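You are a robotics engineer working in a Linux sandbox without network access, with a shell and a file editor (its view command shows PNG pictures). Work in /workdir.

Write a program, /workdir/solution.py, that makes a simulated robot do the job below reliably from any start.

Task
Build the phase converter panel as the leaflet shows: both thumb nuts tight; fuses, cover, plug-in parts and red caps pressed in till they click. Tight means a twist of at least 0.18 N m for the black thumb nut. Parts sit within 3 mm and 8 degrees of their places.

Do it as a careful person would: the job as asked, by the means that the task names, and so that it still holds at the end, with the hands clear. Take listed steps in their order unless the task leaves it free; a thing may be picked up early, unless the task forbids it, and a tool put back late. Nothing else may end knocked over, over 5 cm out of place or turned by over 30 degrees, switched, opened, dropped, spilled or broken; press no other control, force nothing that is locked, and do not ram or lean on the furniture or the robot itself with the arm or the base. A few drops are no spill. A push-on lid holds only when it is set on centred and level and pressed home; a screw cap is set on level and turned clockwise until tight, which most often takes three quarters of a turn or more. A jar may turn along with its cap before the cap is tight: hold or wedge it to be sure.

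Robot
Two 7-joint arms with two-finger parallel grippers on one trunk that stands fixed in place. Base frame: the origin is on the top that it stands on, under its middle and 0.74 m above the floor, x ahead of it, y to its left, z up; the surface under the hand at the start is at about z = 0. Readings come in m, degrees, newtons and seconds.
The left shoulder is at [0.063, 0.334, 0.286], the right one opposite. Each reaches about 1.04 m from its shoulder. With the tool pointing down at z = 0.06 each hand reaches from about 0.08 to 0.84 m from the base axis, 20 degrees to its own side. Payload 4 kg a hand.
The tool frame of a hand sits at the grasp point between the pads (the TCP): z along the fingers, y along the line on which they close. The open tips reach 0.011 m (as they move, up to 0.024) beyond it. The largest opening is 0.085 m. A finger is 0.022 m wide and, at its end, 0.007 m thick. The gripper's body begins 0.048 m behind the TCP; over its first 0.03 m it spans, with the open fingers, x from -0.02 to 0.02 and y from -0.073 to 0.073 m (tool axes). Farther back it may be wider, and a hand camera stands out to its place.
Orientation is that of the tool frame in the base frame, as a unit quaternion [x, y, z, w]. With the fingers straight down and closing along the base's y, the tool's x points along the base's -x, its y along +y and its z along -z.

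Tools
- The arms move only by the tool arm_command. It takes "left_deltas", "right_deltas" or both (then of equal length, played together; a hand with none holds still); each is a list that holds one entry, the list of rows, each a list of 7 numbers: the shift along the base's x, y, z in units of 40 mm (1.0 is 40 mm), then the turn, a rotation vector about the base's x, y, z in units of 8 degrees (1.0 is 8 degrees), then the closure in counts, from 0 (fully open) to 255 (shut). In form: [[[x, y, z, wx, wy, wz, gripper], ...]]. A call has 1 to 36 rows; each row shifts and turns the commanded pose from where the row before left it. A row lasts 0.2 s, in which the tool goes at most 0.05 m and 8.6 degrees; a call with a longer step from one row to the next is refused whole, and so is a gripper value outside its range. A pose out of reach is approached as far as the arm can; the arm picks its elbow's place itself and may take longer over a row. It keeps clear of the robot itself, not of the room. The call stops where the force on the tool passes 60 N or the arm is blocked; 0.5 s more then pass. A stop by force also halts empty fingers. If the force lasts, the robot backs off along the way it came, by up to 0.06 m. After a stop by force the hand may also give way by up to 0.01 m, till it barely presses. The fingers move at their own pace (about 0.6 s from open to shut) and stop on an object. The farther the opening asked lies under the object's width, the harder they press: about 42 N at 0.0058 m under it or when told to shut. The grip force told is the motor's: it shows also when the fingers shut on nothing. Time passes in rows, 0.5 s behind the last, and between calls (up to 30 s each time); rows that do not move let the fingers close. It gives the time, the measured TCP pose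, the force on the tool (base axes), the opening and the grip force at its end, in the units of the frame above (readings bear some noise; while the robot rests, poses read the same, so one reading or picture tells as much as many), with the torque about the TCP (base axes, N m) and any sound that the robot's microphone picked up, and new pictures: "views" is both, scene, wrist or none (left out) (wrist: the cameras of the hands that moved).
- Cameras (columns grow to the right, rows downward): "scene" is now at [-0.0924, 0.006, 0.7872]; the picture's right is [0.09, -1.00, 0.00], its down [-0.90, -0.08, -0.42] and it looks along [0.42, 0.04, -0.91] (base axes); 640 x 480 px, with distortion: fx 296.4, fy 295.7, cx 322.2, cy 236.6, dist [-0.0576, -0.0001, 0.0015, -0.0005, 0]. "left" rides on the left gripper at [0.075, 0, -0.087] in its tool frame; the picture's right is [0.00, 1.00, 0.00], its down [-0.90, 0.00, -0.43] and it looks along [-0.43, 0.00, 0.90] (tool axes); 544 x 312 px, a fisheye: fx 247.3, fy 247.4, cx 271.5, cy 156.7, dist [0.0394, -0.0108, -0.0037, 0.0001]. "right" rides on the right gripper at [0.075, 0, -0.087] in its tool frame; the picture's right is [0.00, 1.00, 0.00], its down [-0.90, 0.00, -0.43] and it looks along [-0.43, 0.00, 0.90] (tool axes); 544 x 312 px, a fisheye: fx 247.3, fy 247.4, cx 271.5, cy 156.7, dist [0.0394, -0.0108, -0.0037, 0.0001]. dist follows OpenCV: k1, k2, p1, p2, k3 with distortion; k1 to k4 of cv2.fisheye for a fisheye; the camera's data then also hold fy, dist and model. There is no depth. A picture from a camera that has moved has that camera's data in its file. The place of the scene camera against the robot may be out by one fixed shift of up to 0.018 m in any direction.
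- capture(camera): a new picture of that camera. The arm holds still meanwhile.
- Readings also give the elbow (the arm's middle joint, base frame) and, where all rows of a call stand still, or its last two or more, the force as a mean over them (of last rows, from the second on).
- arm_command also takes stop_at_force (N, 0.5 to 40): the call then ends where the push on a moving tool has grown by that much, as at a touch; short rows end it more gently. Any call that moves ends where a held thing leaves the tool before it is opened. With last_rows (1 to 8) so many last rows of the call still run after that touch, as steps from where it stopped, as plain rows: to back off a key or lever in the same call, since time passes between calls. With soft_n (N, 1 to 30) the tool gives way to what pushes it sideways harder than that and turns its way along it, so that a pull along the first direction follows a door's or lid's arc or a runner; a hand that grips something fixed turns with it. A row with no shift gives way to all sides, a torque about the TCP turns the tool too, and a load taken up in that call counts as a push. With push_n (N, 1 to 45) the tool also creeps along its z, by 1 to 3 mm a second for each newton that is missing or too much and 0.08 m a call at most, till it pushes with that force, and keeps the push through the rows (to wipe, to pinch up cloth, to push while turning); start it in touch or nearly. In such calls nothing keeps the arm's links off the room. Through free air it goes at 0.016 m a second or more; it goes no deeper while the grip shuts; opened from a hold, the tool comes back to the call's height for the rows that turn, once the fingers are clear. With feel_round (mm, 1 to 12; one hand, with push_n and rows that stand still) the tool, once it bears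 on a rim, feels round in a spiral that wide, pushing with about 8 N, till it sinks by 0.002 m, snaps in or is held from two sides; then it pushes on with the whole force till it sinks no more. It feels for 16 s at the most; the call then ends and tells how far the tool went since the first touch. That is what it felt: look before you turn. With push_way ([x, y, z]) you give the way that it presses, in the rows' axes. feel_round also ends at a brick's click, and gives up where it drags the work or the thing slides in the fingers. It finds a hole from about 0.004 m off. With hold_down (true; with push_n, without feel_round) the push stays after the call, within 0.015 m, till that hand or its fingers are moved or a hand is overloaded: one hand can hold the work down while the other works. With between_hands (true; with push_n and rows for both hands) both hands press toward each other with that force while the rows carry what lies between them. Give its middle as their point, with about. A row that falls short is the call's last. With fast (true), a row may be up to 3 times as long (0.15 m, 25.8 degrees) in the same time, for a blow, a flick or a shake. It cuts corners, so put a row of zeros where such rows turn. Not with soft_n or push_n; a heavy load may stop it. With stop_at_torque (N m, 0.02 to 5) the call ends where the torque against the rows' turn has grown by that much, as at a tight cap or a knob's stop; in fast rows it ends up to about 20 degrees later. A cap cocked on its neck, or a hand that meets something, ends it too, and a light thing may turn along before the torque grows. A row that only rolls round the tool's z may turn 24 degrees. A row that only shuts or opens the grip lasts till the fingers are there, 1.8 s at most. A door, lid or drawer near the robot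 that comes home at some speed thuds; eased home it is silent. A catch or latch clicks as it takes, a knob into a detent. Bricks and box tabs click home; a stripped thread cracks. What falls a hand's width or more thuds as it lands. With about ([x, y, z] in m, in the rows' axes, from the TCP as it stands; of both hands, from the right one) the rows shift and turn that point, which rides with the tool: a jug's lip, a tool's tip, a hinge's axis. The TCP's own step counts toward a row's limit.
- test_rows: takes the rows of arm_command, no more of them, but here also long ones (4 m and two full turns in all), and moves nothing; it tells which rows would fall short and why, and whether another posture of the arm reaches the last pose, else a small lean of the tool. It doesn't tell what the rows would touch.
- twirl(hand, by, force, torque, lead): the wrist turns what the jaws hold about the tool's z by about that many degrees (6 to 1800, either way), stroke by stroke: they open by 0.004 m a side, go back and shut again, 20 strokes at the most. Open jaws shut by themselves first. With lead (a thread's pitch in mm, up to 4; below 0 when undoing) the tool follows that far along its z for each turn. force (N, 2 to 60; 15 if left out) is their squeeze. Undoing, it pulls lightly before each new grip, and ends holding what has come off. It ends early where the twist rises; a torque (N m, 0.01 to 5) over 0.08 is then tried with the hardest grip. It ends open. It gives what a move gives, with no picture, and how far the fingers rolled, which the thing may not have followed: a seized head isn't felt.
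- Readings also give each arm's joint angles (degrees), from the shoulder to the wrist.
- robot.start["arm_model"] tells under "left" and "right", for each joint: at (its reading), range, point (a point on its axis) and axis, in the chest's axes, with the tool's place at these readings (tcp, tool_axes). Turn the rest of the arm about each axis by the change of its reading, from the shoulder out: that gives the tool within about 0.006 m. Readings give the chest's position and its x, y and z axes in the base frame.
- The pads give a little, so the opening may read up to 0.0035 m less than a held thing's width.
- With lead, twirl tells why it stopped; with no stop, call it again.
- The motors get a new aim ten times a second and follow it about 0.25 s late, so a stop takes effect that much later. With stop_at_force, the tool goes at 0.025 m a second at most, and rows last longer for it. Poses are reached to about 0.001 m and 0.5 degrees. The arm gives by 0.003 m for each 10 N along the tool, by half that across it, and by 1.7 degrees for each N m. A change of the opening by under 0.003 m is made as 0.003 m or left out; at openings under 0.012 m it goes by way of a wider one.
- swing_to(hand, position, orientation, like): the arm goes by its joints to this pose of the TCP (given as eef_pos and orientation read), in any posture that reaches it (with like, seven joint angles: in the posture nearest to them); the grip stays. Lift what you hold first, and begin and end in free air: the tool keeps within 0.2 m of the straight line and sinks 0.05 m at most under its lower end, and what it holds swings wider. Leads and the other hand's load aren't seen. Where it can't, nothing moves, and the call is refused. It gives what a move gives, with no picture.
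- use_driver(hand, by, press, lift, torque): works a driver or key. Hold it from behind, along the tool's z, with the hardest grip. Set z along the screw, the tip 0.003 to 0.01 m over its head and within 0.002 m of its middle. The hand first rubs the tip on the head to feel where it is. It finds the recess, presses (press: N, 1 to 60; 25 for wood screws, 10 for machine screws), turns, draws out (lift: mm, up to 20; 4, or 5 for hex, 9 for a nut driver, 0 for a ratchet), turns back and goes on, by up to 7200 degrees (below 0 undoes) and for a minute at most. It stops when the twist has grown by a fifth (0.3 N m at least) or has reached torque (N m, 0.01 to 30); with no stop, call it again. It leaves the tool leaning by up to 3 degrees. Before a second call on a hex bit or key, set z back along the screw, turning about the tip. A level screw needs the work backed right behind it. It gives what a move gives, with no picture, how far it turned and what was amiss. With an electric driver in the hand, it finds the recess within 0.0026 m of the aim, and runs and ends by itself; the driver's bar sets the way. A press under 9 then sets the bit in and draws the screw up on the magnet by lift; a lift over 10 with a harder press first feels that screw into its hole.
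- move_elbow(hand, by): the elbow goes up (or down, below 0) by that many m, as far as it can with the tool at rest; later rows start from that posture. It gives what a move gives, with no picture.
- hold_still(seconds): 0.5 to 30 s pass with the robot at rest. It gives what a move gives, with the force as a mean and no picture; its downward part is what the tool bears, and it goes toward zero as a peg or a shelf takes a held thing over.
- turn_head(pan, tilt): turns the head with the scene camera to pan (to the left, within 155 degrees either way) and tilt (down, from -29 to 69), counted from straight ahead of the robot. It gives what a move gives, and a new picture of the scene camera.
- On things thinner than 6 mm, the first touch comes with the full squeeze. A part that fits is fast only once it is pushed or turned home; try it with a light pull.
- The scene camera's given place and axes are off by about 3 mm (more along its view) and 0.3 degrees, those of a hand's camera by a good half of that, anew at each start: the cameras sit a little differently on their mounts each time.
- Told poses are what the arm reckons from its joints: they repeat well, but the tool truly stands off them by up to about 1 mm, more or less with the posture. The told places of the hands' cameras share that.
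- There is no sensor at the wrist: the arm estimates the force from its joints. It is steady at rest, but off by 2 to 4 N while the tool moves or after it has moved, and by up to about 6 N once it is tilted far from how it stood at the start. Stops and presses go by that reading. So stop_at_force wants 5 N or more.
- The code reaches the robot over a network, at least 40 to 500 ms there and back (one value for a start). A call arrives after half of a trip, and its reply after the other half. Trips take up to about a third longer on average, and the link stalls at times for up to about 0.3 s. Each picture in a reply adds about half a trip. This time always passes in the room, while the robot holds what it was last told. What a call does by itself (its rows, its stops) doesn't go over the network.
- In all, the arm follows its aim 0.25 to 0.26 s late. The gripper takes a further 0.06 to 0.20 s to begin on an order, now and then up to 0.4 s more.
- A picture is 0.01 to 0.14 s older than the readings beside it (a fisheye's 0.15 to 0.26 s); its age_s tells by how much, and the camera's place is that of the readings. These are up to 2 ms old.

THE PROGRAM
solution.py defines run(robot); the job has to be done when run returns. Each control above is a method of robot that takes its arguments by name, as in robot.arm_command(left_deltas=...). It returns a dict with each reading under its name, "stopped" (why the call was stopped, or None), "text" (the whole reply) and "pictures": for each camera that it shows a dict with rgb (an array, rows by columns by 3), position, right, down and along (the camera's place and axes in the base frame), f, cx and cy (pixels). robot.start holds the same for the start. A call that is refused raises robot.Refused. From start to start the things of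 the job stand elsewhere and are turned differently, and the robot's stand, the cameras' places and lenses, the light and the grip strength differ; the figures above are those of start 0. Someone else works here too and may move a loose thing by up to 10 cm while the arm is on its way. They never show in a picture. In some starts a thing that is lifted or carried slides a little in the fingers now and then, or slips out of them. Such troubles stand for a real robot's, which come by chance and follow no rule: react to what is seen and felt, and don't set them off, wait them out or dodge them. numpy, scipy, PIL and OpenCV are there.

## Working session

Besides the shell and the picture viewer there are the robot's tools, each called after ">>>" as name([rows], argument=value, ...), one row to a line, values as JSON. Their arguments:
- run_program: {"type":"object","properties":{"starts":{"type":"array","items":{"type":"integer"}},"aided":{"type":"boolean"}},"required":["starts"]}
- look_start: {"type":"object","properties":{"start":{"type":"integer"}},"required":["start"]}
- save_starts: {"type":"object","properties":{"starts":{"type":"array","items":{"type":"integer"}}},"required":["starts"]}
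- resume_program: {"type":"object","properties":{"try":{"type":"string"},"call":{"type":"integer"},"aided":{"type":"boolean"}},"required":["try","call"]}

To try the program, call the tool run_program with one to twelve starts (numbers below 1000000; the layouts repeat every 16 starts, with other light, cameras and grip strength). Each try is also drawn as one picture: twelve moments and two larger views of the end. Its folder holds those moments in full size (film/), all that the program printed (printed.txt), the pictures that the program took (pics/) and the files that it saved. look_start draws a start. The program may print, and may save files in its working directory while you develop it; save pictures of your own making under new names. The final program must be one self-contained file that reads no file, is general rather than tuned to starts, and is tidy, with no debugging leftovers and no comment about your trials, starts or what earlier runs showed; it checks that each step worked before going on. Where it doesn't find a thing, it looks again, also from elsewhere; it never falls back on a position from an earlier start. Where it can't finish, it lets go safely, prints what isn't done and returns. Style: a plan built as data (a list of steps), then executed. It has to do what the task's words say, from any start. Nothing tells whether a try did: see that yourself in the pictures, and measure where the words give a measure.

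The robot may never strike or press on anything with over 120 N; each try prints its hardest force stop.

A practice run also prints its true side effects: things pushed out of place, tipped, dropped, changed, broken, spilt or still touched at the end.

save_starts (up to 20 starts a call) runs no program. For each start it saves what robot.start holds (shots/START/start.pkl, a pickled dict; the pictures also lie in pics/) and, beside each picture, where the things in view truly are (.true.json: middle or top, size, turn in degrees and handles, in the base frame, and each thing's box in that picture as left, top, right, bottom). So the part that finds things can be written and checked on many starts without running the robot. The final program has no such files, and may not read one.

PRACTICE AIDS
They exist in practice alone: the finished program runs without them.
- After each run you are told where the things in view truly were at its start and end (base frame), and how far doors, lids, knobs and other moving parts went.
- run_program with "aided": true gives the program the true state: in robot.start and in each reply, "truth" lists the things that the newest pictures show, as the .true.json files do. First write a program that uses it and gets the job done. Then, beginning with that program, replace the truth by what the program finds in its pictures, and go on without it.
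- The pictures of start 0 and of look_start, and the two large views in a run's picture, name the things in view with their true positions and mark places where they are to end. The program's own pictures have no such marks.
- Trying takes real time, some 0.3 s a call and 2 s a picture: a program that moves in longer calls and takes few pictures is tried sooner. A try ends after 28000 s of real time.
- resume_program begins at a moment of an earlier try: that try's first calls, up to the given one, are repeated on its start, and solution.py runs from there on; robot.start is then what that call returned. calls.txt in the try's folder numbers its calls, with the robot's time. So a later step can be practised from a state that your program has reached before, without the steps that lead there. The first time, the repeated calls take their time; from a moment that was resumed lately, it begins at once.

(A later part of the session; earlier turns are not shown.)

```bash
cd /workdir; cat src/l_scout.py src/m_builder.py
```

```text
# ---------------------------------------------------------------------------------------------
# Getting about and finding the parts.  One arm works at a time; the other waits out to its side.
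# ---------------------------------------------------------------------------------------------

HEAD_VIEWS = (0, 62), (35, 55), (-35, 55)


def close_to(first, second, distance, angle):
    return length(spot(first) - spot(second)) < distance and length(turn_between(first, second)) < angle


class Scout:
    def __init__(self, robot):
        self.rig, self.world = Rig(robot), World()
        self.hands = self.rig.hands
        self.parks = {}
        self.head_error = np.eye(4)
        self.blocked = []  # (side, tool) that turned out not to work
        self.fallen = []  # places at which something fell and that have not been looked at since
        self.poised = None  # (side, thing) while a hand is where it has just measured a thing

    def space(self, side, without=None, lowest_clutter=0.0):
        """What an arm has to keep clear of once the other is parked."""
        other = self.parks[OTHER[side]]
        return Space(self.world, side, whole_arm(other.side, other.posture), without, lowest_clutter)

    def is_parked(self, side):
        return close_to(self.hands[side].pose, self.parks[side].way[0], 0.02, 10)

    def is_blocked(self, side, tool):
        return any(side == other and close_to(tool, pose, 0.015, 12) for other, pose in self.blocked)

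    def travel(self, stance):
        """Swings an arm to the first pose of a stance."""
        hand, other = self.hands[stance.side], self.hands[OTHER[stance.side]]
        self.poised = None
        try:
            space = Space(self.world, hand.side, whole_arm(other.side, other.posture))
            path = space.path(hand.posture, stance.posture, hand.boxes())
            if path is None:
                raise Setback(f"the {hand.side} arm has no free way")
            stops = [stop for leg in zip([hand.posture, *path], path) for stop in hops(hand.side, *leg)]
            for stop in stops[:-1]:
                hand.swing(arm_at(hand.side, stop)[0], stop)
            hand.swing(stance.way[0], stance.posture)
            hand.check_arrival(stance.way[0])
        except Slip:
            raise
        except Setback:
            self.blocked.append((stance.side, stance.way[-1]))
            raise

    def park(self, side):
        if not self.is_parked(side):
            self.travel(self.parks[side])

    def go_to(self, stance):
        self.park(OTHER[stance.side])
        self.travel(stance)

    def choose_parks(self):
        for side, sign in SIDES.items():
            space = Space(self.world, side, column_balls(OTHER[side]))
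            tools = [shift(*shoulder(side)[:2], 0.36) @ turn(z=sign * azimuth) @ shift(0.42) @ hand_down(-90 * sign)
                     for azimuth in (80, 100, 60, 120, 40)]
            stances = [space.stance([tool], hand_boxes(0, FULL_OPENING), roomy=FAR_ENOUGH) for tool in tools]
            self.parks[side] = min(filter(None, stances), key=lambda stance: round(stance.cost))

    def best_view(self, point, facing=UP, sides=SIDES, distance=0.24, margin=0.06):
        """A stance from which a hand's camera sees a point, if possible from the way that it faces."""
        choices = []
        for tool in viewpoints(point, distance):
            toward = spot(tool @ CAMERA_MOUNT) - point
            cost = angle_between(toward, facing) / 12 + lean_of(tool) / 25 + 20 * length(toward)
            choices += [(cost + 2 * self.is_parked(side), side, tool) for side in sides]
        spaces, best = {side: self.space(side) for side in sides}, None
        for cost, side, tool in sorted(choices, key=lambda choice: choice[0]):
            if best and cost >= best.cost:
                break
            if spaces[side].in_sight(spot(tool @ CAMERA_MOUNT), point, margin) and not self.is_blocked(side, tool):
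                stance = spaces[side].stance([tool], hand_boxes(0, FULL_OPENING), roomy=0.03)
                if stance:
                    stance.cost += cost + np.abs(stance.posture - self.hands[side].posture).max() / 150
                    best = stance if not best or stance.cost < best.cost else best
        return best

    def view(self, point, *how, **more):
        """Sends an empty hand to look at a point, and gives that hand."""
        stance = self.best_view(point, *how, **more)
        if stance is None:
            raise Setback("no hand can get a view of the place")
        self.go_to(stance)
        self.hands[stance.side].open_to(FULL_OPENING)
        return self.hands[stance.side]

    def look_from_head(self, pan, tilt):
        picture = self.rig.look_from_head(pan, tilt)
        picture.pose = self.head_error @ picture.told
        return picture

    def overlook(self):
        """Finds the chassis from the head; gives the picture and the pose as that shows it."""
        for pan, tilt in HEAD_VIEWS:
            picture = self.look_from_head(pan, tilt)
            fit = self.world.fit_chassis(picture, (8, 8, 10, 0, 0, 3))
            if fit:
                self.world.chassis = levelled(fit.pose)
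                return picture, fit.pose
        raise Setback("the chassis is not to be seen")

    def start(self):
        for _ in range(3):
            try:
                return self.get_ready()
            except Setback as setback:
                print(f"Trying again: {setback}.")
        raise Unfinished("the chassis could not be measured")

    def get_ready(self):
        """Finds the bench's layout, and how the cameras truly sit."""
        self.world.see_room(self.look_from_head(*HEAD_VIEWS[0]))
        self.choose_parks()
        for side in sorted(SIDES, key=lambda side: -SIDES[side] * self.hands[side].pose[1, 3]):
            self.park(side)
        overview, seen = self.overlook()
        self.world.see_room(overview)
        pictures = self.calibrate()
        error = spot(self.world.chassis) - spot(seen)
        if length(error) < 0.035:
            self.head_error = shift(*error) @ self.head_error
        overview = overview.from_place(self.head_error @ overview.told)
        self.world.see_room(overview)
        for picture in overview, *pictures:
            self.world.see(picture)

    def calibrate(self):
        """Each hand looks at the chassis from three sides; gives the pictures."""
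        sightings, pictures = [], []
        for side in sorted(SIDES, key=lambda side: SIDES[side] * self.world.chassis[1, 3]):
            for heading in (20, 140, 260):
                with suppress(Setback):
                    facing = carry(turn(z=heading), [0.45, 0, 1])
                    hand = self.view(spot(self.world.chassis) + 0.04 * Z, facing, [side], 0.28, 0.09)
                    picture = hand.look()
                    fit = self.world.fit_chassis(picture, (6, 6, 4, 1, 1, 2))
                    pictures.append((hand, picture))
                    if fit:
                        self.world.chassis = levelled(fit.pose)
                        sightings.append((side, picture.told, inverse(picture.pose @ inverse(picture.told)) @ fit.pose))
        if len(sightings) < 2:
            raise Setback("the hands' cameras did not see the chassis")
        mounts, self.world.chassis, disagreement = fit_mounts(sightings, self.world.chassis)
        if disagreement > 2.5:
            raise Setback("the views of the chassis disagree")
        for side, mount in mounts.items():
            self.hands[side].mount = mount
        return [picture.from_place(picture.told @ hand.mount) for hand, picture in pictures]

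    def look_around(self, place):
        self.world.searched |= length(CELLS[..., :2] - place[:2]) < 0.05
        self.world.see(self.view(place * [1, 1, 0], distance=0.3).look())

    def find(self, kind):
        """The parts of a kind that are known, the likeliest first; searches the bench if there is none."""
        world = self.world
        for sweep in range(3):
            while not world.all_of(kind) and (place := world.next_search()) is not None:
                with suppress(Setback):
                    self.look_around(place)
            if not world.all_of(kind):
                for side in SIDES:
                    self.park(side)
                world.mistakes.clear()
                world.see(self.look_from_head(*HEAD_VIEWS[sweep]))
                world.searched[:] = False
            if world.all_of(kind):
                return sorted(world.all_of(kind), key=lambda thing: (
                    thing.misses, not thing.pictures, length(thing.middle - spot(world.chassis))))
        raise Unfinished(f"the {kind.name} is not to be found")

    def examine(self, hand, thing):
        """Measures a part from where a hand is."""
        picture = hand.look()
        self.world.see(picture)
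        if thing not in self.world.loose:
            return
        if self.world.measure(thing, picture):
            self.poised, thing.misses = (hand.side, thing), 0
            return
        thing.misses, thing.blur = thing.misses + 1, 0.01
        if thing.misses > 2:
            self.world.mistakes.append((thing.kind, thing.middle))
            self.world.lose(thing, thing.middle)

    def inspect(self, thing):
        """Looks at a part from a new side: where its label may be, if it has one."""
        seen_from = [spot(picture.pose) - thing.middle for picture in thing.pictures]
        faces = [face for face in thing.doubts
                 if face[2] > -0.5 and all(angle_between(face, way) > 62 for way in seen_from)]
        if thing.doubts and thing.pictures and (not faces or len(thing.pictures) > 3):
            thing.doubts = []
            return
        facing = faces[0] + 0.8 * Z if faces else carry(turn(z=130 * thing.misses), [0.4, 0, 1])
        self.examine(self.view(thing.middle, facing, margin=thing.kind.radius + 0.012), thing)


# ---------------------------------------------------------------------------------------------
# Taking the parts and setting them in
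# ---------------------------------------------------------------------------------------------

MOST_ROUNDS, MOST_SETBACKS = 70, 12
MOST_PUSH = 46  # newtons
TIGHT = 0.25  # newton metres


@dataclass
class Step:
    words: str
    kind: Kind
    seat: np.ndarray  # the part's pose on the chassis
    meets: float  # how far above its seat the part first bears on something when it is well aimed
    fasten: callable


class Builder(Scout):
    def carry_out(self, step):
        setbacks = 0
        self.blocked.clear()
        for _ in range(MOST_ROUNDS):
            try:
                self.recover()
                if self.advance(step):
                    return
            except Setback as setback:
                print(f"Trying again: {setback}.")
                if isinstance(setback, Slip):
                    self.world.lose(setback.thing, setback.place)
                    self.fallen.append(setback.place)
                setbacks += 1
                if setbacks == MOST_SETBACKS:
                    raise Unfinished(str(setback)) from setback
        raise Unfinished(f"no way was found with the {step.kind.name}")

    def recover(self):
        """Gets the hands up and empty, and looks where something fell."""
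        for hand in self.hands.values():
            hand.rise()
            if hand.load:
                self.put_down(hand)
        while self.fallen:
            self.look_around(self.fallen.pop())

    def advance(self, step):
        """Makes the next look or move that a step needs; tells whether the step is done."""
        things = self.find(step.kind)
        for thing in things:
            if thing.doubts or thing.misses:
                self.inspect(thing)
                return False
            move = self.next_move(thing, self.world.chassis @ step.seat)
            if move:
                break
            if not thing.pictures:
                self.inspect(thing)
                return False
        else:
            thing, move = self.clearing_move(things[0])
        hand = self.hands[move.take.side]
        if not self.is_poised(thing, move.take):
            self.go_to(move.take)
            hand.open_to(FULL_OPENING)
            self.examine(hand, thing)
            return False
        self.take(hand, thing, move)
        if move.seats:
            self.install(hand, step, inverse(self.world.chassis) @ move.place)
        else:
            self.put_down(hand, move.place)
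        return move.seats

    def is_near(self, stance):
        hand = self.hands[stance.side]
        return close_to(hand.pose, stance.way[0], 0.04, 20) and np.abs(hand.posture - stance.posture).max() < 40

    def is_poised(self, thing, stance):
        return self.poised == (stance.side, thing) and self.is_near(stance)

    def next_move(self, thing, seat):
        """The first move that brings a part to its seat or, with no seat, out of the way."""
        def surcharge(side, tool, at_hand):
            if not at_hand:
                return np.inf if self.is_blocked(side, tool) else 0
            turning = length(turn_between(self.hands[side].pose, tool))
            return self.is_parked(side) + (3 * (turning > 12) if self.poised == (side, thing) else 3) + turning / 400

        staging = staging_places(self.world, thing, thing.kind.ups)
        for lowest_clutter in (0.0, 0.03):
            spaces = {side: self.space(side, thing, lowest_clutter) for side in SIDES}
            move = Router(spaces, thing, staging, seat, surcharge).first_move()
            if move:
                return move
        return None

    def clearing_move(self, thing):
        """A neighbour that may be in the way of a part, and the move that takes it away."""
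        near = cKDTree(carry(thing.pose, thing.kind.points))
        gaps = {other: near.query(carry(other.pose, other.kind.points))[0].min()
                for other in self.world.loose if other is not thing}
        for other in sorted(gaps, key=gaps.get):
            move = gaps[other] < 0.06 and self.next_move(other, None)
            if move:
                return other, move
        self.blocked.clear()
        thing.pictures.clear()
        raise Setback(f"no hand can get at the {thing.kind.name}")

    def go_down(self, hand, way, force):
        """Follows a way down till something is touched; tells whether that happened."""
        if not hand.reaches(way):
            self.blocked.append((hand.side, way[-1]))
            raise Setback(f"the {hand.side} arm cannot follow the way down")
        hand.move(way[0])
        hand.gate, self.poised = way[0], None
        return bool(hand.move(*way[1:], stop_at_force=force))

    def take(self, hand, thing, move):
        width, tool = move.hold.width, move.take.way[-1]
        hand.open_to(width + SPARE)
        if self.go_down(hand, move.take.way, 10) and length(spot(hand.pose) - spot(tool)) > 2.5 * MM:
            self.blocked.append((hand.side, tool))
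            thing.blur = 0.01
            raise Setback(f"the fingers met something on their way to the {thing.kind.name}")
        held = shift(z=spot(inverse(hand.pose) @ tool)[2]) @ move.held
        hand.open_to(0)
        if abs(hand.width - width + MM) > 3.5 * MM:
            hand.open_to(width + SPARE)
            thing.misses, thing.blur = thing.misses + 1, 0.01
            raise Setback(f"the fingers did not close on the {thing.kind.name} as they should")
        self.world.loose.remove(thing)
        hand.load = Load(thing, width, held)
        hand.rise()

    def look_past_load(self, hand):
        """Sees how the load sits in the fingers; gives the picture with the load marked as in the way."""
        picture, load = hand.look(), hand.load
        load.held = self.world.in_hand(load.thing.kind, load.held, picture)
        picture.hands.append((load.thing.kind.body, picture.tool @ load.held))
        return picture

    def put_down(self, hand, place=None):
        """Sets the load down on the bare bench: in the given pose if that can be done."""
        load, looked = hand.load, False
        for _ in range(6):
            place, stance = self.place_for(hand, place)
            if looked and self.is_near(stance):
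                break
            self.go_to(stance)
            self.world.see(self.look_past_load(hand))
            looked = True
        else:
            raise Setback(f"there is no place for the {load.thing.kind.name}")
        self.go_down(hand, [*stance.way[:-1], shift(z=-1.5 * MM) @ stance.way[-1]], 7)
        thing = hand.let_go().thing
        thing.pose, thing.blur, thing.pictures = place, 4 * MM, []
        self.world.loose.append(thing)
        hand.rise()

    def place_for(self, hand, wish):
        """A pose in which a hand can leave its load, and the stance for that."""
        load, kind = hand.load, hand.load.thing.kind
        places, costs = staging_places(self.world, load.thing, kind.ups)
        choices = [(cost, place @ spin) for place, cost in zip(places, costs) for spin in kind.turns]
        choices = [(cost + lean_of(place @ inverse(load.held)) / 25, place) for cost, place in choices]
        if wish is not None:
            choices.append((-1, wish))
        space = self.space(hand.side)
        for _, place in sorted(choices, key=lambda choice: choice[0]):
            tool = place @ inverse(load.held)
            if lean_of(tool) < MOST_LEAN + 8 and abs(tool[2, 1]) < 0.2 and not self.is_blocked(hand.side, tool):
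                stance = stance_at(space, kind, place, tool, load.width, False)
                block = box_around(kind.points) + [[2 * MM], [-2 * MM]]
                if stance and (stance.cost < 3 or place is wish) and space.hand_gap(place, block) > 6 * MM:
                    return place, stance
        raise Setback(f"there is no place for the {kind.name}")

    def line_up(self, hand, seat):
        """Brings the load over its seat and takes aim by a look from there; gives the way down."""
        load, looked = hand.load, False
        for _ in range(5):
            place = self.world.chassis @ seat
            tool = place @ inverse(load.held)
            stance = stance_at(self.space(hand.side), load.thing.kind, place, tool, load.width, True)
            if lean_of(tool) > 10 or stance is None:
                raise Setback(f"the {load.thing.kind.name} cannot be set in as it is held")
            if looked and close_to(hand.pose, stance.way[0], 0.015, 12):
                return stance.way
            self.go_to(stance)
            picture = self.look_past_load(hand)
            fit = self.world.fit_chassis(picture, (2, 2, 0, 0, 0, 0.7))
            looked = fit is not None
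            if looked:
                self.world.chassis = fit.pose
                self.world.see(picture)
            else:
                self.overlook()
        raise Setback("the chassis does not show where it should be")

    def install(self, hand, step, seat):
        way = self.line_up(hand, seat)
        tool, clicks, rest = way[-1], hand.clicks, hand.force
        self.go_down(hand, [way[0], shift(z=0.03) @ tool, shift(z=-4 * MM) @ tool], 8)
        for feel in (True, False):
            if hand.pose[2, 3] - tool[2, 3] < step.meets + 2.5 * MM or hand.clicks > clicks:
                break
            if not feel:
                raise Setback(f"the {step.kind.name} does not go into its place")
            hand.feel_in(12)
        thing = hand.load.thing
        fast = step.fasten(hand, tool, self.world.chassis @ seat, thing.kind, clicks, rest)
        hand.rise()
        picture = hand.look()
        if not (fast and self.world.shows_seated(step.kind, seat, picture)):
            thing.pose, thing.blur, thing.pictures = self.world.chassis @ seat, 5 * MM, []
            self.world.loose.append(thing)
            raise Setback(f"the {step.kind.name} is not fast in its place")
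        self.world.seated.append((step.kind, seat))
        self.world.see(picture)

    def withdraw(self):
        """Leaves nothing in the hands, and takes them clear of the work."""
        for _ in range(3):
            with suppress(Setback):
                self.fallen.clear()
                self.recover()
                for side in SIDES:
                    self.park(side)
                return


def push(hand, lowest, clicks, rest):
    """Pushes down in short steps till a click is heard; tells whether it was."""
    while hand.clicks == clicks and (hand.force - rest)[2] < MOST_PUSH and hand.pose[2, 3] > lowest:
        if hand.move(shift(z=-2.5 * MM) @ hand.aim) or hand.aim[2, 3] < lowest - 0.03:
            break
    return hand.clicks > clicks


def press_till_click(hand, tool, place, kind, clicks, rest):
    """Presses the load home; should it slide in the fingers, their tips press on its top."""
    clicked = push(hand, tool[2, 3] - 2.5 * MM, clicks, rest)
    hand.let_go()
    if not clicked:
        top = carry(place, kind.points)[:, 2].max() + tip_reach(0)
        tool = shift(*carry(place, kind.middle)[:2], top) @ hand_down(bearing(-tool[:3, 0]))
        hand.move(shift(z=0.03) @ hand.aim, shift(z=0.022) @ tool)
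        hand.open_to(0)
        hand.move(shift(z=-3 * MM) @ tool, stop_at_force=8)
        clicked = push(hand, top - 3 * MM, clicks, rest)
    return clicked


def leave_standing(hand, tool, *_):
    down = hand.pose[2, 3] - tool[2, 3] < 2.5 * MM
    hand.let_go()
    return down


def screw_tight(hand, tool, *_):
    """Runs the nut down its stud; it is tight only if it has come all the way down."""
    hand.move(shift(z=-1.5 * MM) @ hand.aim)
    tight = any(hand.twirl(TIGHT) for _ in range(6))
    hand.gate = shift(z=0.045) @ hand.aim
    return tight and hand.pose[2, 3] - tool[2, 3] < 3 * MM
```

```bash
cd /workdir; cat src/n_plan.py dev/dbg.py dev/lib.py mk.sh; ls dev
```

```text
# ---------------------------------------------------------------------------------------------
# The job, in the leaflet's order.  Seats are given in mm on the chassis.
# ---------------------------------------------------------------------------------------------

def seat_at(x, y, z):
    return shift(x * MM, y * MM, z * MM)


LYING = turn(z=90) @ turn(y=-90)

PLAN = [
    Step("press in the first fuse", FUSE, seat_at(12, -40, 50) @ LYING, 7 * MM, press_till_click),
    Step("press in the second fuse", FUSE, seat_at(44, -40, 50) @ LYING, 7 * MM, press_till_click),
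    Step("press in the third fuse", FUSE, seat_at(76, -40, 50) @ LYING, 7 * MM, press_till_click),
    Step("press on the fuse cover", COVER, seat_at(44, -40, 30), 5 * MM, press_till_click),
    Step("plug in the terminal block", BLOCK, seat_at(125, -40, 33), 5 * MM, press_till_click),
    Step("plug in the relay", RELAY, seat_at(-48, -40, 33), 5 * MM, press_till_click),
    Step("plug in the contactor", CONTACTOR, seat_at(-112, -40, 33), 5 * MM, press_till_click),
    Step("stand the first run capacitor in its ring", RUN_CAPACITOR, seat_at(-52, 46, 30), 0, leave_standing),
    Step("stand the start capacitor in its ring", START_CAPACITOR, seat_at(0, 46, 30), 0, leave_standing),
    Step("stand the second run capacitor in its ring", RUN_CAPACITOR, seat_at(52, 46, 30), 0, leave_standing),
    Step("lay the strap over the capacitors", STRAP, seat_at(0, 46, 96), 0, leave_standing),
    Step("screw the first thumb nut tight", NUT, seat_at(-104, 46, 104), 6 * MM, screw_tight),
    Step("screw the second thumb nut tight", NUT, seat_at(104, 46, 104), 6 * MM, screw_tight),
    Step("press on the first red cap", CAP, seat_at(-52, 46, 105.5), 10 * MM, press_till_click),
    Step("press on the second red cap", CAP, seat_at(0, 46, 105.5), 10 * MM, press_till_click),
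    Step("press on the third red cap", CAP, seat_at(52, 46, 105.5), 10 * MM, press_till_click),
]


def run(robot):
    builder, left = Builder(robot), list(PLAN)
    try:
        builder.start()
        while left:
            builder.carry_out(left[0])
            print(f"Done: {left.pop(0).words}.")
    except Unfinished as reason:
        print(f"Stopped, because {reason}. Not done: {'; '.join(step.words for step in left)}.")
    builder.withdraw()


# ---- development wrapper ----
import pickle, time as _time, traceback, builtins
_KN={k.name:k for k in (FUSE,COVER,BLOCK,RELAY,CONTACTOR,RUN_CAPACITOR,START_CAPACITOR,STRAP,NUT,CAP)}
_B=[None]; _snaps=[]; _log=open('log.txt','w'); _n=[0]; _fits=[]; _t0=_time.time()
def _r(v,k=1): return np.round(v,k).tolist()
def _say(*a):
    print(f'[{_n[0]}|{_B[0].rig.readings["time"]:.0f}]' if _B[0] else '',*a,file=_log,flush=True)
def _wrap(owner,name,after=None,before=None):
    f=owner[name] if isinstance(owner,dict) else getattr(owner,name)
    def g(*a,**k):
        m=before(*a,**k) if before else None
        r=f(*a,**k)
        if after: after(r,m,*a,**k)
        return r
    if isinstance(owner,dict): owner[name]=g
    else: setattr(owner,name,g)
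def _pd(a,b): return f'd{_r((spot(b)-spot(a))/MM)} r{_r(turn_between(a,b))}'
def _ps(k,P): return f'{k.name[:9]} {_r(carry(P,k.middle)/MM,0)} up{k.up_at(P).astype(int).tolist()} z{bearing(P[:3,2]):.0f}'
def _called(r,m,s,name,**k):
    _n[0]+=1
    if r.get('stopped') or r.get('heard') or 'fall short' in r['text']: _say('   !',name,r.get('stopped'),r.get('heard'),r['text'][r['text'].find('would fall short'):][:200] if 'would fall short' in r['text'] else '')
_wrap(Rig,'call',_called)
def _snap(p,m,h,*a):
    w=_B[0].world; ld=getattr(h,'load',None)
    _snaps.append(dict(n=_n[0],side=getattr(h,'side','scene'),pose=p.pose,told=p.told,tool=getattr(p,'tool',None),width=getattr(h,'width',None),balls=p.balls,load=ld and (ld.thing.kind.name,ld.held),wall=w.wall,leaflet=w.leaflet,chassis=w.chassis,seated=[(k.name,s) for k,s in w.seated],loose=[(t.kind.name,t.pose,t.blur) for t in w.loose],ground=cv2.imencode('.png',w.ground.astype(np.uint8))[1],truth=_B[0].rig.readings.get('truth'),postures={s:x.posture for s,x in _B[0].hands.items()}))
_wrap(Hand,'look',_snap); _wrap(Scout,'look_from_head',_snap)
_wrap(globals(),'fit_pose',lambda r,m,*a,**k:_fits.append(r))
_wrap(globals(),'fit_mounts',lambda r,m,S,P:_say('mounts',len(S),[(_r(spot(M)/MM),_r(turn_between(np.eye(4),M),2)) for M in r[0].values()],_r(spot(r[1])/MM),round(bearing(r[1][:3,0]),2),round(r[2],2)))
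_wrap(World,'fit_chassis',lambda r,m,w,p,play:_say('  chassis',f'{r.score:.2f}/{r.weight:.0f}' if r else [round(f.score,2) for f in _fits[-5:]],_pd(w.chassis,r.pose) if r and w.chassis is not None else ''))
def _seen(r,m,w,p):
    ch=['-'+_ps(t.kind,t.pose) for t in m if t not in w.loose]+['+'+_ps(t.kind,t.pose) for t in w.loose if t not in m]+['~'+_ps(t.kind,t.pose) for t in w.loose if t in m and length(t.middle-m[t])>.008]
    if ch: _say('  see',' | '.join(ch))
_wrap(World,'see',_seen,lambda w,p:{t:t.middle for t in w.loose})
def _near(k,x):
    T=[t for t in _B[0].rig.readings.get('truth') or [] if length(np.array(t['centre'])-x)<.04]
    return [(t['name'][:12],_r((np.array(t['centre'])-x)/MM,0),t['tilt']) for t in T]
_wrap(World,'measure',lambda r,m,w,t,p,*a:_say('  measure',r,_ps(t.kind,t.pose),'moved',_r((t.middle-m[0])/MM),'best %.2f/%.0f of %d'%(*max(((f.score,f.weight) for f in _fits[m[1]:]),key=lambda s:s[1]*(s[0]-.4),default=(0,0)),len(_fits)-m[1]),'doubts',len(t.doubts),_near(t.kind,t.middle)),lambda w,t,p,*a:(t.middle,len(_fits)))
_wrap(World,'in_hand',lambda r,m,w,k,held,p:_say('  in hand %.2f/%.0f'%(_fits[-1].score,_fits[-1].weight),_pd(held@shift(*k.middle),inverse(p.tool)@_fits[-1].pose@shift(*k.middle))))
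_wrap(World,'shows_seated',lambda r,m,w,k,seat,p:_say('  seated',r,'%.2f/%.0f'%(_fits[-1].score,_fits[-1].weight),_pd(w.chassis@seat,_fits[-1].pose)))
_wrap(Scout,'travel',None,lambda s,st:_say(' travel',st.side,_r(spot(st.way[0])/MM,0),'lean',round(lean_of(st.way[0])),'q',_r(st.posture,0),'cost',round(st.cost,1)))
_wrap(Builder,'next_move',lambda r,m,s,t,seat:_say(' plan',t.kind.name[:9],r and (r.take.side,round(lean_of(r.take.way[-1])),round(r.take.cost,1),'seat' if r.seats else _ps(t.kind,r.place)),'%.1fs'%(_time.time()-m)),lambda *a:_time.time())
_wrap(Builder,'go_down',lambda r,m,s,h,way,f:_say('  down',r,_pd(way[-1],h.pose),'F',_r(h.force)))
_wrap(Builder,'take',lambda r,m,s,h,t,mv:_say('  took',round(h.width/MM,1),round(mv.hold.width/MM,1)))
_wrap(Hand,'feel_in',lambda r,m,h,f:_say('  FEEL',_pd(m,h.pose),h.rig.readings['text'][-250:]),lambda h,f:h.pose)
_wrap(Hand,'twirl',lambda r,m,h,f:_say('  twirl',r,_pd(m,h.pose),h.rig.readings.get('fingers rolled'),_r(h.posture,0)),lambda h,f:h.pose)
_wrap(globals(),'push',lambda r,m,h,lowest,c,rest:_say('  push',r,'over lowest',round((h.pose[2,3]-lowest)/MM,1),'aim',round((h.aim[2,3]-h.pose[2,3])/MM,1),'F',_r(h.force-rest)))
_wrap(Scout,'look_around',None,lambda s,p:_say(' search',_r(p/MM,0)))
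_wrap(Builder,'carry_out',None,lambda s,st:_say('==',st.words,'%.0fs'%(_time.time()-_t0)))
_init=Scout.__init__
def _i(s,robot): _init(s,robot); _B[0]=s
Scout.__init__=_i
_short=[]
def print(*a,**k):
    if 'file' in k: return builtins.print(*a,**k)
    _say('##',*a)
    if not a[0].startswith('Done'): _short.append(f'[{_n[0]}] '+a[0][:110])
_run=run
def run(robot):
    try: _run(robot)
    except Exception: _say(traceback.format_exc()); _short.append(traceback.format_exc()[-600:])
    pickle.dump(_snaps,open('snaps.pkl','wb'))
    builtins.print(f'seated {len(_B[0].world.seated)}, {len(_snaps)} pictures, {_time.time()-_t0:.0f}s real, cpu {_time.process_time():.0f}s',*_short,sep='\n')
import glob, os, sys, json, pickle
os.environ['OMP_NUM_THREADS']=os.environ['OPENBLAS_NUM_THREADS']='1'
_src=''.join(open(f).read() for f in sorted(glob.glob('/workdir/src/*.py')))
if not os.path.exists('/workdir/dev/whole.py') or open('/workdir/dev/whole.py').read()!=_src:
    open('/workdir/dev/whole.tmp%d'%os.getpid(),'w').write(_src); os.replace('/workdir/dev/whole.tmp%d'%os.getpid(),'/workdir/dev/whole.py')
sys.dont_write_bytecode=True
from whole import *
import cam, mont
from mont import grid, save
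NOM=np.eye(4); NOM[:3,:3]=Rotation.from_matrix(np.array([[0,1,0],[-0.902,0,-0.4317],[-0.4317,0,0.902]]).T).as_matrix(); NOM[:3,3]=[0.0745,0,-0.0875]
def pic(f,w=0.085):
    p=Picture(cam.load(f)); p.name=f
    if p.fisheye:
        p.tool=p.told@inverse(NOM); p.hands=[(hand_shadow(w),p.tool)]
    return p
def draw(p,body,pose,others=(),half=None,k=3,centre=None,reach=2,flip=True):
    e=Edges(p,body,pose,others)
    if half is None: M=np.array([[k,0,(k-1)/2],[0,k,(k-1)/2]],float); size=tuple(int(v*k) for v in p.size)
    else:
        u,v=p.project(spot(pose) if centre is None else centre); M=np.array([[k,0,k*(half-u)],[0,k,k*(half-v)]],float); size=(int(2*half*k),)*2
    im=cv2.warpAffine(p.rgb,M,size,flags=cv2.INTER_CUBIC).clip(0,255); im=(255*(im/255)**0.75).astype(np.uint8)
    if len(e.points):
        e.search(pose,reach); px=e.lay(pose)[0]; m=e.misses(pose)[0]
        for q,w,r in zip(px,e.weight,m):
            c=(0,255,0) if w>0.1 and abs(r)<0.7 else (255,255,0) if w>0.1 and abs(r)<1.5 else (255,0,255)
            cv2.circle(im,tuple(np.round((M@[*q,1])*8).astype(int)),9,c,-1,cv2.LINE_AA,3)
    return np.ascontiguousarray(im[::-1,::-1]) if p.fisheye and flip else im
def logged(f):
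    out=[]
    for d,tool,cp,w,tag in pickle.load(open(f,'rb')):
        p=Picture(d); p.tool=tool; p.told=p.pose=cp; p.hands=[(hand_shadow(w),tool)]; p.tag=tag; p.width=w; out.append(p)
    return out
def flat(p,pose,w,h,res=0.15):
    """the plane z=0 of a pose, x right, y up"""
    u,v=np.meshgrid(np.arange(-w/2,w/2,res),np.arange(h/2,-h/2,-res)); X=carry(pose,np.stack([u,v,0*u],-1)*MM); m=p.project(X).astype(np.float32)
    im=cv2.remap(p.rgb,m[...,0],m[...,1],cv2.INTER_CUBIC).clip(0,255); im=(255*(im/255)**0.7).astype(np.uint8)
    for x in range(-int(w//10)*5,int(w/2)+1,5):
        for y in range(-int(h//10)*5,int(h/2)+1,5): cv2.circle(im,(int((x+w/2)/res),int((h/2-y)/res)),2 if x%10==0 and y%10==0 else 1,(255,0,255) if x or y else (0,255,255),-1)
    return im

KINDOF={'run capacitor':RUN_CAPACITOR,'start capacitor':START_CAPACITOR,'brown clamp strap':STRAP,'red terminal cap':CAP,'black thumb nut':NUT,'white contactor':CONTACTOR,'blue start relay':RELAY,'green terminal block':BLOCK,'cartridge fuse':FUSE}
def truth(s):
    T={}
    for f in glob.glob(f'/workdir/shots/{s%16}/pics/*.true.json'):
        for t in json.load(open(f))['things']: T[(t['name'],tuple(t['centre']))]=t
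    return list(T.values())
def true_chassis(s):
    t=[t for t in truth(s) if 'chassis' in t['name']][0]; return shift(*t['centre'][:2])@turn(z=t['yaw'])
#!/bin/bash
cd /workdir; cat src/*.py "$@" > solution.py; python -c "import ast;ast.parse(open('solution.py').read())"
ba.py
cam.py
chas.pkl
chas.py
chas1.0.pkl
chas1.6.pkl
chas2.2.pkl
dbg.py
e1.py
e2.py
e3.py
e4.py
e5.py
e6.py
e7.py
ed.py
ex.py
exbase.py
lay.py
lib.py
m0r.pkl
models0.py
mont.py
o1
o2
parts.py
parts2.py
parts3.py
plugs.pkl
seats.py
sweep.py
t1.py
t10.py
t11.py
t12.py
t2.py
t3.py
t4.py
t5.py
t6.py
t7.py
t8.py
t9.py
top.py
w0.pkl
w1.pkl
w10.pkl
w11.pkl
w12.pkl
w13.pkl
w14.pkl
w15.pkl
w2.pkl
w3.pkl
w4.pkl
w5.pkl
w6.pkl
w7.pkl
w8.pkl
w9.pkl
whole.py
```

```bash
cd /workdir; wc runs/016_start3/log.txt; cut -c1-230 runs/016_start3/log.txt | head -170
```

```text
  770 12335 73966 runs/016_start3/log.txt
[1|1]  travel right [133.0, -744.0, 360.0] lean 0 q [-80.0, 15.0, -0.0, 80.0, 0.0, 86.0, 90.0] cost 0.0
[3|15]  travel left [133.0, 744.0, 360.0] lean 0 q [80.0, 15.0, 0.0, 80.0, -0.0, 86.0, -90.0] cost 0.0
[6|30]   chassis 0.81/678 
[6|30]  travel right [339.0, 37.0, 205.0] lean 0 q [53.0, 26.0, -0.0, 92.0, 0.0, 62.0, 23.0] cost 8.8
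[9|41]   chassis 0.71/1187 d[-2.4, 2.3, -5.3] r[-0.0, -0.1, -0.1]
[9|41]  travel right [258.0, 39.0, 205.0] lean 0 q [62.0, 21.0, -0.0, 100.0, -0.0, 59.0, -88.0] cost 6.7
[11|48]   chassis 0.75/1184 d[2.3, 1.0, -4.4] r[0.3, 0.3, -0.0]
[11|48]  travel right [300.0, -28.0, 205.0] lean 0 q [52.0, 17.0, 0.0, 106.0, 0.0, 57.0, 142.0] cost 7.5
[14|63]   chassis 0.76/1102 d[-1.2, 2.3, -5.1] r[-0.0, 0.5, -0.0]
[14|63]  travel right [133.0, -744.0, 360.0] lean 0 q [-80.0, 15.0, -0.0, 80.0, 0.0, 86.0, 90.0] cost 0.0
[16|70]  travel left [338.0, 43.0, 205.0] lean 0 q [-46.0, 19.0, -0.0, 104.0, -0.0, 57.0, -76.0] cost 8.8
[19|79]   chassis 0.72/1209 d[-2.1, -2.7, -1.7] r[-0.2, 0.1, 0.1]
[19|79]  travel left [257.0, 40.0, 205.0] lean 0 q [-56.0, 13.0, 0.0, 112.0, 0.0, 55.0, 154.0] cost 7.5
[22|93]   chassis 0.76/1230 d[1.3, -0.9, -1.3] r[-0.0, 0.2, -0.1]
[22|93]  travel left [298.0, -29.0, 205.0] lean 0 q [-57.0, 22.0, -0.0, 98.0, 0.0, 59.0, 33.0] cost 6.8
[24|101]   chassis 0.78/1140 d[0.3, 1.8, -1.9] r[0.1, 0.3, -0.0]
[24|101] mounts 6 [([0.9, 0.3, -1.8], [0.06, -0.05, -0.08]), ([0.7, -0.2, -5.1], [-0.15, -0.17, -0.18])] [297.9, 17.6, -0.0] -90.91 0.97
[24|101]   see +fuse cove [186.0, -413.0, 24.0] up[0, 0, 1] z0 | +clamp str [285.0, 360.0, 16.0] up[0, 0, 1] z0 | +green ter [422.0, -313.0, 14.0] up[0, 0, 1] z0 | +green ter [279.0, 656.0, 20.0] up[0, -1, 0] z-30 | +green ter [28
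[24|101]   see ~blue rela [169.0, -243.0, 17.0] up[0, -1, 0] z172 | ~white con [373.0, -213.0, 22.0] up[-1, 0, 0] z30
[24|101]   see +clamp str [303.0, 305.0, 16.0] up[0, 0, 1] z0
[24|101]   see ~green ter [422.0, -320.0, 10.0] up[-1, 0, 0] z-38 | ~white con [377.0, -204.0, 22.0] up[-1, 0, 0] z22
[24|101]   see +run capac [513.0, -169.0, 43.0] up[0, 0, 1] z0
[24|101] == press in the first fuse 72s
[24|101]  plan fuse None 3.0s
[24|101]  travel left [510.0, -103.0, 136.0] lean 0 q [-44.0, 51.0, -0.0, 58.0, -0.0, 71.0, -44.0] cost 6.3
[26|112]   see -run capac [513.0, -169.0, 43.0] up[0, 0, 1] z0 | +run capac [426.0, -164.0, 43.0] up[0, 0, 1] z0 | ~green ter [412.0, -322.0, 10.0] up[-1, 0, 0] z-53
[26|112]   measure True fuse [481.0, -104.0, 7.0] up[1, 0, 0] z-145 moved [1.5, 1.0, 0.0] best 0.81/38 of 3 doubts 0 [('cartridge fu', [0.0, -0.0, -0.0], 0)]
[26|112]  plan fuse ('left', 0, np.float64(0.0), 'seat') 0.2s
[26|112]  travel left [481.0, -104.0, 126.0] lean 0 q [-46.0, 49.0, 0.0, 65.0, -0.0, 66.0, -81.0] cost 0.0
[28|116]   see +fuse [678.0, -423.0, 7.0] up[1, 0, 0] z-75
[28|116]   measure True fuse [481.0, -104.0, 7.0] up[1, 0, 0] z-146 moved [0.1, -0.2, -0.0] best 0.94/40 of 3 doubts 0 [('cartridge fu', [0.0, -0.0, -0.0], 0)]
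[28|116]  plan fuse ('left', 0, np.float64(0.0), 'seat') 0.2s
[32|124]   down False d[-0.5, 0.3, -0.6] r[-0.0, 0.0, 0.1] F [0.2, 0.0, -0.4]
[34|127]   took 13.5 14.0
[34|127]  travel left [258.0, 6.0, 156.0] lean 0 q [-59.0, 21.0, 0.0, 112.0, -0.0, 47.0, 122.0] cost 0.0
[38|141]   in hand 0.84/26 d[-0.0, 0.2, -0.2] r[-0.0, -1.1, 0.1]
[38|141]   chassis 0.80/1054 d[-0.0, -0.3, 0.0] r[-0.0, 0.0, 0.0]
[38|141]   see +run capac [323.0, -164.0, 43.0] up[0, 0, 1] z0 | ~clamp str [296.0, 361.0, 16.0] up[0, 0, 1] z0 | ~green ter [425.0, -316.0, 10.0] up[1, 0, 0] z75
[41|148]    ! arm_command stopped in row 4 (left hand): the force on the tool changed by as much as was asked; the commanded pose now lies on the row's line, as far along as the tool got None 
[41|148]   down True d[0.7, 0.2, 7.4] r[-0.1, -0.2, -0.3] F [1.4, -0.3, -7.7]
[45|152]    ! arm_command None snap 
[45|152]   push True over lowest 3.0 aim -7.1 F [-0.4, 4.3, 12.0]
[49|157]   seated True 0.89/49 d[0.4, 0.2, -0.3] r[0.0, 0.1, -0.1]
[49|157] ## Done: press in the first fuse.
[49|157] == press in the second fuse 126s
[49|157]  plan fuse ('right', 0, np.float64(1.3), 'seat') 0.2s
[49|157]  travel left [133.0, 744.0, 360.0] lean 0 q [80.0, 15.0, 0.0, 80.0, -0.0, 86.0, -90.0] cost 0.0
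[51|170]  travel right [353.0, -321.0, 126.0] lean 0 q [37.0, 20.0, -44.0, 129.0, 22.0, 38.0, 60.0] cost 1.3
[54|178]   see +run capac [567.0, -262.0, 43.0] up[0, 0, 1] z0 | ~fuse [358.0, -312.0, 7.0] up[1, 0, 0] z-98
[54|178]   measure True fuse [358.0, -314.0, 7.0] up[1, 0, 0] z84 moved [-0.3, -1.9, -0.0] best 0.91/37 of 5 doubts 0 [('cartridge fu', [-1.0, 0.0, 0.0], 0)]
[54|178]  plan fuse ('right', 0, np.float64(1.3), 'seat') 0.2s
[58|186]   down False d[-0.3, -0.2, -0.3] r[0.2, -0.0, 0.1] F [0.4, 0.5, 0.9]
[60|189] ## Trying again: the fingers did not close on the fuse as they should.
[61|190]  plan fuse None 2.1s
[61|190]  travel right [534.0, -241.0, 136.0] lean 0 q [11.0, 34.0, -0.0, 94.0, -0.0, 53.0, -139.0] cost 10.2
[65|208]   see -fuse [358.0, -314.0, 7.0] up[1, 0, 0] z84 | +fuse [396.0, -276.0, 7.0] up[1, 0, 0] z-113
[65|208]   measure True fuse [561.0, -252.0, 7.0] up[1, 0, 0] z-105 moved [0.6, 0.4, -0.0] best 0.68/12 of 3 doubts 0 [('cartridge fu', [-2.0, 1.0, 0.0], 0)]
[65|208]  plan fuse None 2.0s
[65|208]  plan fuse ('right', 15, np.float64(7.7), 'fuse [465.0, 80.0, 7.0] up[1, 0, 0] z-180') 1.5s
[65|208]  travel right [387.0, -298.0, 128.0] lean 15 q [24.0, 21.0, -41.0, 129.0, 45.0, 42.0, -118.0] cost 7.7
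[67|215]   see -run capac [567.0, -262.0, 43.0] up[0, 0, 1] z0
[67|215]   measure True fuse [397.0, -275.0, 7.0] up[1, 0, 0] z-116 moved [0.0, 0.7, -0.0] best 0.85/38 of 3 doubts 0 [('cartridge fu', [-0.0, 2.0, 0.0], 6)]
[67|215]  plan fuse None 2.4s
[67|215]  plan fuse ('right', 15, np.float64(0.0), 'fuse [195.0, 260.0, 7.0] up[1, 0, 0] z30') 0.4s
[67|215]  travel right [555.0, -274.0, 128.0] lean 15 q [-3.0, 34.0, 0.0, 97.0, 20.0, 48.0, 89.0] cost 0.0
[70|231]   measure True fuse [560.0, -252.0, 7.0] up[1, 0, 0] z-104 moved [-0.4, -0.1, -0.0] best 0.70/37 of 11 doubts 0 [('cartridge fu', [-1.0, 1.0, 0.0], 0)]
[70|231]  plan fuse None 2.3s
[70|231]  plan fuse ('right', 15, np.float64(0.0), 'fuse [195.0, 260.0, 7.0] up[1, 0, 0] z30') 0.2s
[74|242]   down False d[-0.5, 0.5, -0.7] r[-0.1, -0.1, -0.2] F [-1.1, -0.1, 2.5]
[76|245]   took 13.5 14.0
[76|245]  travel right [215.0, 272.0, 128.0] lean 15 q [71.0, 62.0, -0.0, 39.0, 10.0, 91.0, 40.0] cost 0.0
[80|253]   in hand 0.81/25 d[-0.6, 0.2, 0.3] r[0.0, -0.4, 0.2]
[80|253]   see +fuse [84.0, 195.0, 7.0] up[1, 0, 0] z-45
[83|260]   down False d[-0.4, 0.1, 1.4] r[0.0, -0.1, -0.1] F [0.3, -0.3, 4.8]
[86|264]  plan fuse None 2.5s
[86|264]  plan fuse ('right', 0, np.float64(0.4), 'seat') 0.1s
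[86|264]  travel right [195.0, 260.0, 126.0] lean 0 q [77.0, 49.0, -0.0, 65.0, -0.0, 66.0, 47.0] cost 0.4
[89|271]   measure True fuse [195.0, 261.0, 7.0] up[1, 0, 0] z-150 moved [-0.1, 0.8, -0.0] best 0.94/40 of 3 doubts 0 [('cartridge fu', [0.0, -1.0, 0.0], 0)]
[89|271]  plan fuse ('right', 0, np.float64(0.5), 'seat') 0.2s
[93|279]   down False d[0.1, -0.4, 0.1] r[-0.1, 0.2, 0.2] F [-0.5, -0.8, 1.7]
[95|282]   took 13.5 14.0
[95|282]  travel right [257.0, -26.0, 156.0] lean 0 q [57.0, 19.0, 0.0, 115.0, 0.0, 46.0, -122.0] cost 0.0
[98|293]   in hand 0.81/23 d[-0.6, 0.2, -0.0] r[-0.0, -0.1, 0.2]
[98|293]   chassis 0.78/1044 d[0.9, 0.8, 0.0] r[-0.0, 0.0, -0.0]
[101|299]    ! arm_command stopped in row 3 (right hand): the force on the tool changed by as much as was asked; the commanded pose now lies on the row's line, as far along as the tool got None 
[101|299]   down True d[0.5, -0.2, 8.8] r[0.1, -0.3, -0.2] F [2.3, -0.7, 1.0]
[105|304]    ! arm_command None snap 
[105|304]   push True over lowest 2.5 aim -5.2 F [1.2, -4.0, 10.5]
[109|308]   seated True 0.78/49 d[0.0, -0.0, -0.3] r[0.0, 0.1, 0.2]
[109|308] ## Done: press in the second fuse.
[109|308] == press in the third fuse 254s
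[109|308]  plan fuse None 2.5s
[109|308]  plan fuse None 2.1s
[109|308]  travel right [60.0, 181.0, 136.0] lean 0 q [90.0, 37.0, -0.0, 88.0, -0.0, 56.0, -120.0] cost 10.7
[112|318]   measure False fuse [84.0, 195.0, 7.0] up[1, 0, 0] z-45 moved [0.0, 0.0, 0.0] best 0.00/15 of 29 doubts 0 []
[112|318]  plan fuse None 2.6s
[112|318]  plan fuse None 1.0s
[112|318]  travel right [637.0, -494.0, 116.0] lean 50 q [-39.0, 56.0, 0.0, 74.0, 53.0, 71.0, -127.0] cost 11.1
[117|335]   see +fuse [717.0, -623.0, 7.0] up[1, 0, 0] z-105
[117|335]   measure False fuse [678.0, -423.0, 7.0] up[1, 0, 0] z-75 moved [0.0, 0.0, 0.0] best 0.33/36 of 29 doubts 0 []
[117|335]  plan fuse None 2.4s
[117|335]  plan fuse ('right', 0, np.float64(0.0), 'seat') 0.2s
[117|335]  travel right [278.0, -679.0, 126.0] lean 0 q [-58.0, 27.0, -0.0, 109.0, -0.0, 44.0, -80.0] cost 0.0
[120|344]   see +fuse cove [152.0, -394.0, 24.0] up[0, 0, 1] z0 | +fuse [251.0, -876.0, 7.0] up[1, 0, 0] z158 | +fuse [191.0, -716.0, 7.0] up[1, 0, 0] z105 | +fuse [259.0, -830.0, 7.0] up[1, 0, 0] z-113 | +fuse [192.0, -772.0, 7.0
[120|344]   measure False fuse [278.0, -679.0, 7.0] up[1, 0, 0] z-158 moved [0.0, 0.0, 0.0] best 0.20/40 of 29 doubts 0 []
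[120|344]  plan fuse None 2.5s
[120|344]  plan fuse ('right', 0, np.float64(0.0), 'seat') 0.2s
[120|344]  travel right [191.0, -716.0, 126.0] lean 0 q [-71.0, 27.0, 0.0, 109.0, 0.0, 44.0, 4.0] cost 0.0
[122|353]   measure False fuse [191.0, -716.0, 7.0] up[1, 0, 0] z105 moved [0.0, 0.0, 0.0] best 0.24/40 of 29 doubts 0 []
[122|353]  plan fuse None 2.6s
[122|353]  plan fuse None 0.8s
[122|353]  travel right [645.0, -582.0, 116.0] lean 50 q [-19.0, 41.0, 0.0, 115.0, 18.0, -27.0, -9.0] cost 11.1
[125|363]   measure True fuse [715.0, -628.0, 7.0] up[1, 0, 0] z-84 moved [-1.8, -5.4, 0.0] best 0.44/36 of 29 doubts 0 []
[125|363]  plan fuse None 2.6s
[125|363]  plan fuse None 1.1s
[125|363]  plan fuse ('right', 0, np.float64(0.1), 'seat') 0.2s
[125|363]  travel right [192.0, -772.0, 126.0] lean 0 q [-73.0, 32.0, 0.0, 99.0, -0.0, 49.0, 2.0] cost 0.1
[128|376]   see -fuse [251.0, -876.0, 7.0] up[1, 0, 0] z158 | -fuse [259.0, -830.0, 7.0] up[1, 0, 0] z-113 | -run capac [370.0, -828.0, 43.0] up[0, 0, 1] z0 | +fuse [194.0, -826.0, 7.0] up[1, 0, 0] z-135 | ~fuse [286.0, -675.0, 7.
[128|376]   measure False fuse [192.0, -772.0, 7.0] up[1, 0, 0] z-75 moved [0.0, 0.0, 0.0] best 0.26/40 of 29 doubts 0 []
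[128|376]  plan fuse None 2.4s
[128|376]  plan fuse None 0.7s
[128|376]  plan fuse ('right', 15, np.float64(6.8), 'fuse [195.0, 255.0, 7.0] up[1, 0, 0] z-150') 1.5s
[128|376]  travel right [211.0, -809.0, 128.0] lean 15 q [-64.0, 34.0, -0.0, 97.0, -20.0, 45.0, 85.0] cost 6.8
[130|387]   measure False fuse [194.0, -826.0, 7.0] up[1, 0, 0] z-135 moved [0.0, 0.0, 0.0] best 0.25/39 of 29 doubts 0 []
[130|387]  plan fuse None 2.5s
[130|387]  plan fuse None 0.9s
[130|387]  plan fuse ('right', 0, np.float64(0.0), 'seat') 0.8s
[130|387]  travel right [281.0, -839.0, 126.0] lean 0 q [-67.0, 43.0, -0.0, 78.0, 0.0, 59.0, 46.0] cost 0.0
[132|395]   see -fuse [196.0, -768.0, 7.0] up[1, 0, 0] z-15 | -fuse [281.0, -839.0, 7.0] up[1, 0, 0] z-113 | -fuse [194.0, -826.0, 7.0] up[1, 0, 0] z-135 | +run capac [419.0, -875.0, 43.0] up[0, 0, 1] z0 | +run capac [394.0, -858.
[132|395]  plan fuse None 2.5s
[132|395]  plan fuse None 1.0s
[132|395]  travel right [60.0, 181.0, 136.0] lean 0 q [90.0, 37.0, -0.0, 88.0, -0.0, 56.0, -120.0] cost 10.3
[139|418]   see +thumb nut [51.0, 23.0, 8.0] up[0, 0, 1] z0
[139|418]   measure False fuse [84.0, 195.0, 7.0] up[1, 0, 0] z-45 moved [0.0, 0.0, 0.0] best 0.00/15 of 29 doubts 0 []
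[139|418]  plan fuse None 2.7s
[139|418]  plan fuse None 0.7s
[139|418]  travel right [607.0, -382.0, 116.0] lean 50 q [11.0, 38.0, 0.0, 126.0, 53.0, -39.0, -17.0] cost 8.2
[143|437]   measure False fuse [678.0, -423.0, 7.0] up[1, 0, 0] z-75 moved [0.0, 0.0, 0.0] best 0.41/36 of 29 doubts 0 []
[143|437]  plan fuse None 2.7s
[143|437]  plan fuse None 0.7s
[143|437]  travel right [262.0, -661.0, 136.0] lean 0 q [-59.0, 24.0, 0.0, 112.0, 0.0, 44.0, 151.0] cost 6.6
[147|455]   see -fuse cove [186.0, -413.0, 24.0] up[0, 0, 1] z0 | -fuse [197.0, -712.0, 7.0] up[1, 0, 0] z-165 | +fuse [195.0, -773.0, 7.0] up[1, 0, 0] z165
[147|455]   measure False fuse [286.0, -675.0, 7.0] up[1, 0, 0] z-135 moved [0.0, 0.0, 0.0] best 0.25/36 of 23 doubts 0 []
[147|455]  plan fuse None 2.6s
[147|455]  plan fuse None 0.8s
[147|455]  plan fuse ('right', 0, np.float64(0.0), 'seat') 1.0s
[147|455]  travel right [195.0, -773.0, 126.0] lean 0 q [-73.0, 32.0, 0.0, 98.0, -0.0, 49.0, 122.0] cost 0.0
[149|463]   see +fuse [325.0, -843.0, 7.0] up[1, 0, 0] z45 | +fuse [69.0, -814.0, 7.0] up[1, 0, 0] z-45 | +fuse [197.0, -832.0, 7.0] up[1, 0, 0] z-75 | +fuse [196.0, -713.0, 7.0] up[1, 0, 0] z-75 | +fuse [284.0, -819.0, 7.0] up[1,
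[149|463]   measure False fuse [195.0, -773.0, 7.0] up[1, 0, 0] z165 moved [0.0, 0.0, 0.0] best 0.24/39 of 29 doubts 0 []
[149|463]  plan fuse None 2.8s
[149|463]  plan fuse None 0.7s
[149|463]  plan fuse ('right', 0, np.float64(0.8), 'seat') 0.6s
[149|463]  travel right [196.0, -713.0, 126.0] lean 0 q [-92.0, 29.0, 30.0, 109.0, -20.0, 46.0, -156.0] cost 0.8
[152|484]   see ~fuse [284.0, -829.0, 7.0] up[1, 0, 0] z7
[152|484]   measure False fuse [196.0, -713.0, 7.0] up[1, 0, 0] z-75 moved [0.0, 0.0, 0.0] best 0.28/39 of 29 doubts 0 []
[152|484]  plan fuse None 2.6s
[152|484]  plan fuse None 1.1s
[152|484]  plan fuse ('right', 42, np.float64(5.9), 'fuse [195.0, 255.0, 7.0] up[1, 0, 0] z150') 2.6s
[152|484]  travel right [209.0, -839.0, 127.0] lean 42 q [-96.0, 47.0, -0.0, 86.0, 45.0, 67.0, -129.0] cost 5.9
[155|497]   see -run capac [419.0, -875.0, 43.0] up[0, 0, 1] z0 | -run capac [394.0, -858.0, 43.0] up[0, 0, 1] z0 | -fuse [325.0, -843.0, 7.0] up[1, 0, 0] z45
[155|497]   measure False fuse [284.0, -829.0, 7.0] up[1, 0, 0] z7 moved [0.0, 0.0, 0.0] best 0.28/35 of 27 doubts 0 []
[155|497]  plan fuse None 1.9s
[155|497]  plan fuse None 0.5s
[155|497]  plan fuse ('right', 0, np.float64(0.0), 'seat') 0.7s
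[155|497]  travel right [195.0, -828.0, 126.0] lean 0 q [-75.0, 38.0, -0.0, 87.0, -0.0, 55.0, -60.0] cost 0.0
[158|507]   see -fuse [190.0, -773.0, 7.0] up[1, 0, 0] z15 | -fuse [195.0, -828.0, 7.0] up[1, 0, 0] z165 | +blue rela [-48.0, -857.0, 17.0] up[-1, 0, 0] z-98 | +fuse [-56.0, -786.0, 7.0] up[1, 0, 0] z7 | +run capac [270.0, -823.0,
[158|507]  plan fuse None 2.0s
[158|507]  plan fuse None 0.6s
[158|507]  plan fuse ('right', 0, np.float64(0.0), 'seat') 0.7s
[158|507]  travel right [69.0, -814.0, 126.0] lean 0 q [-89.0, 35.0, 0.0, 94.0, 0.0, 51.0, -44.0] cost 0.0
```

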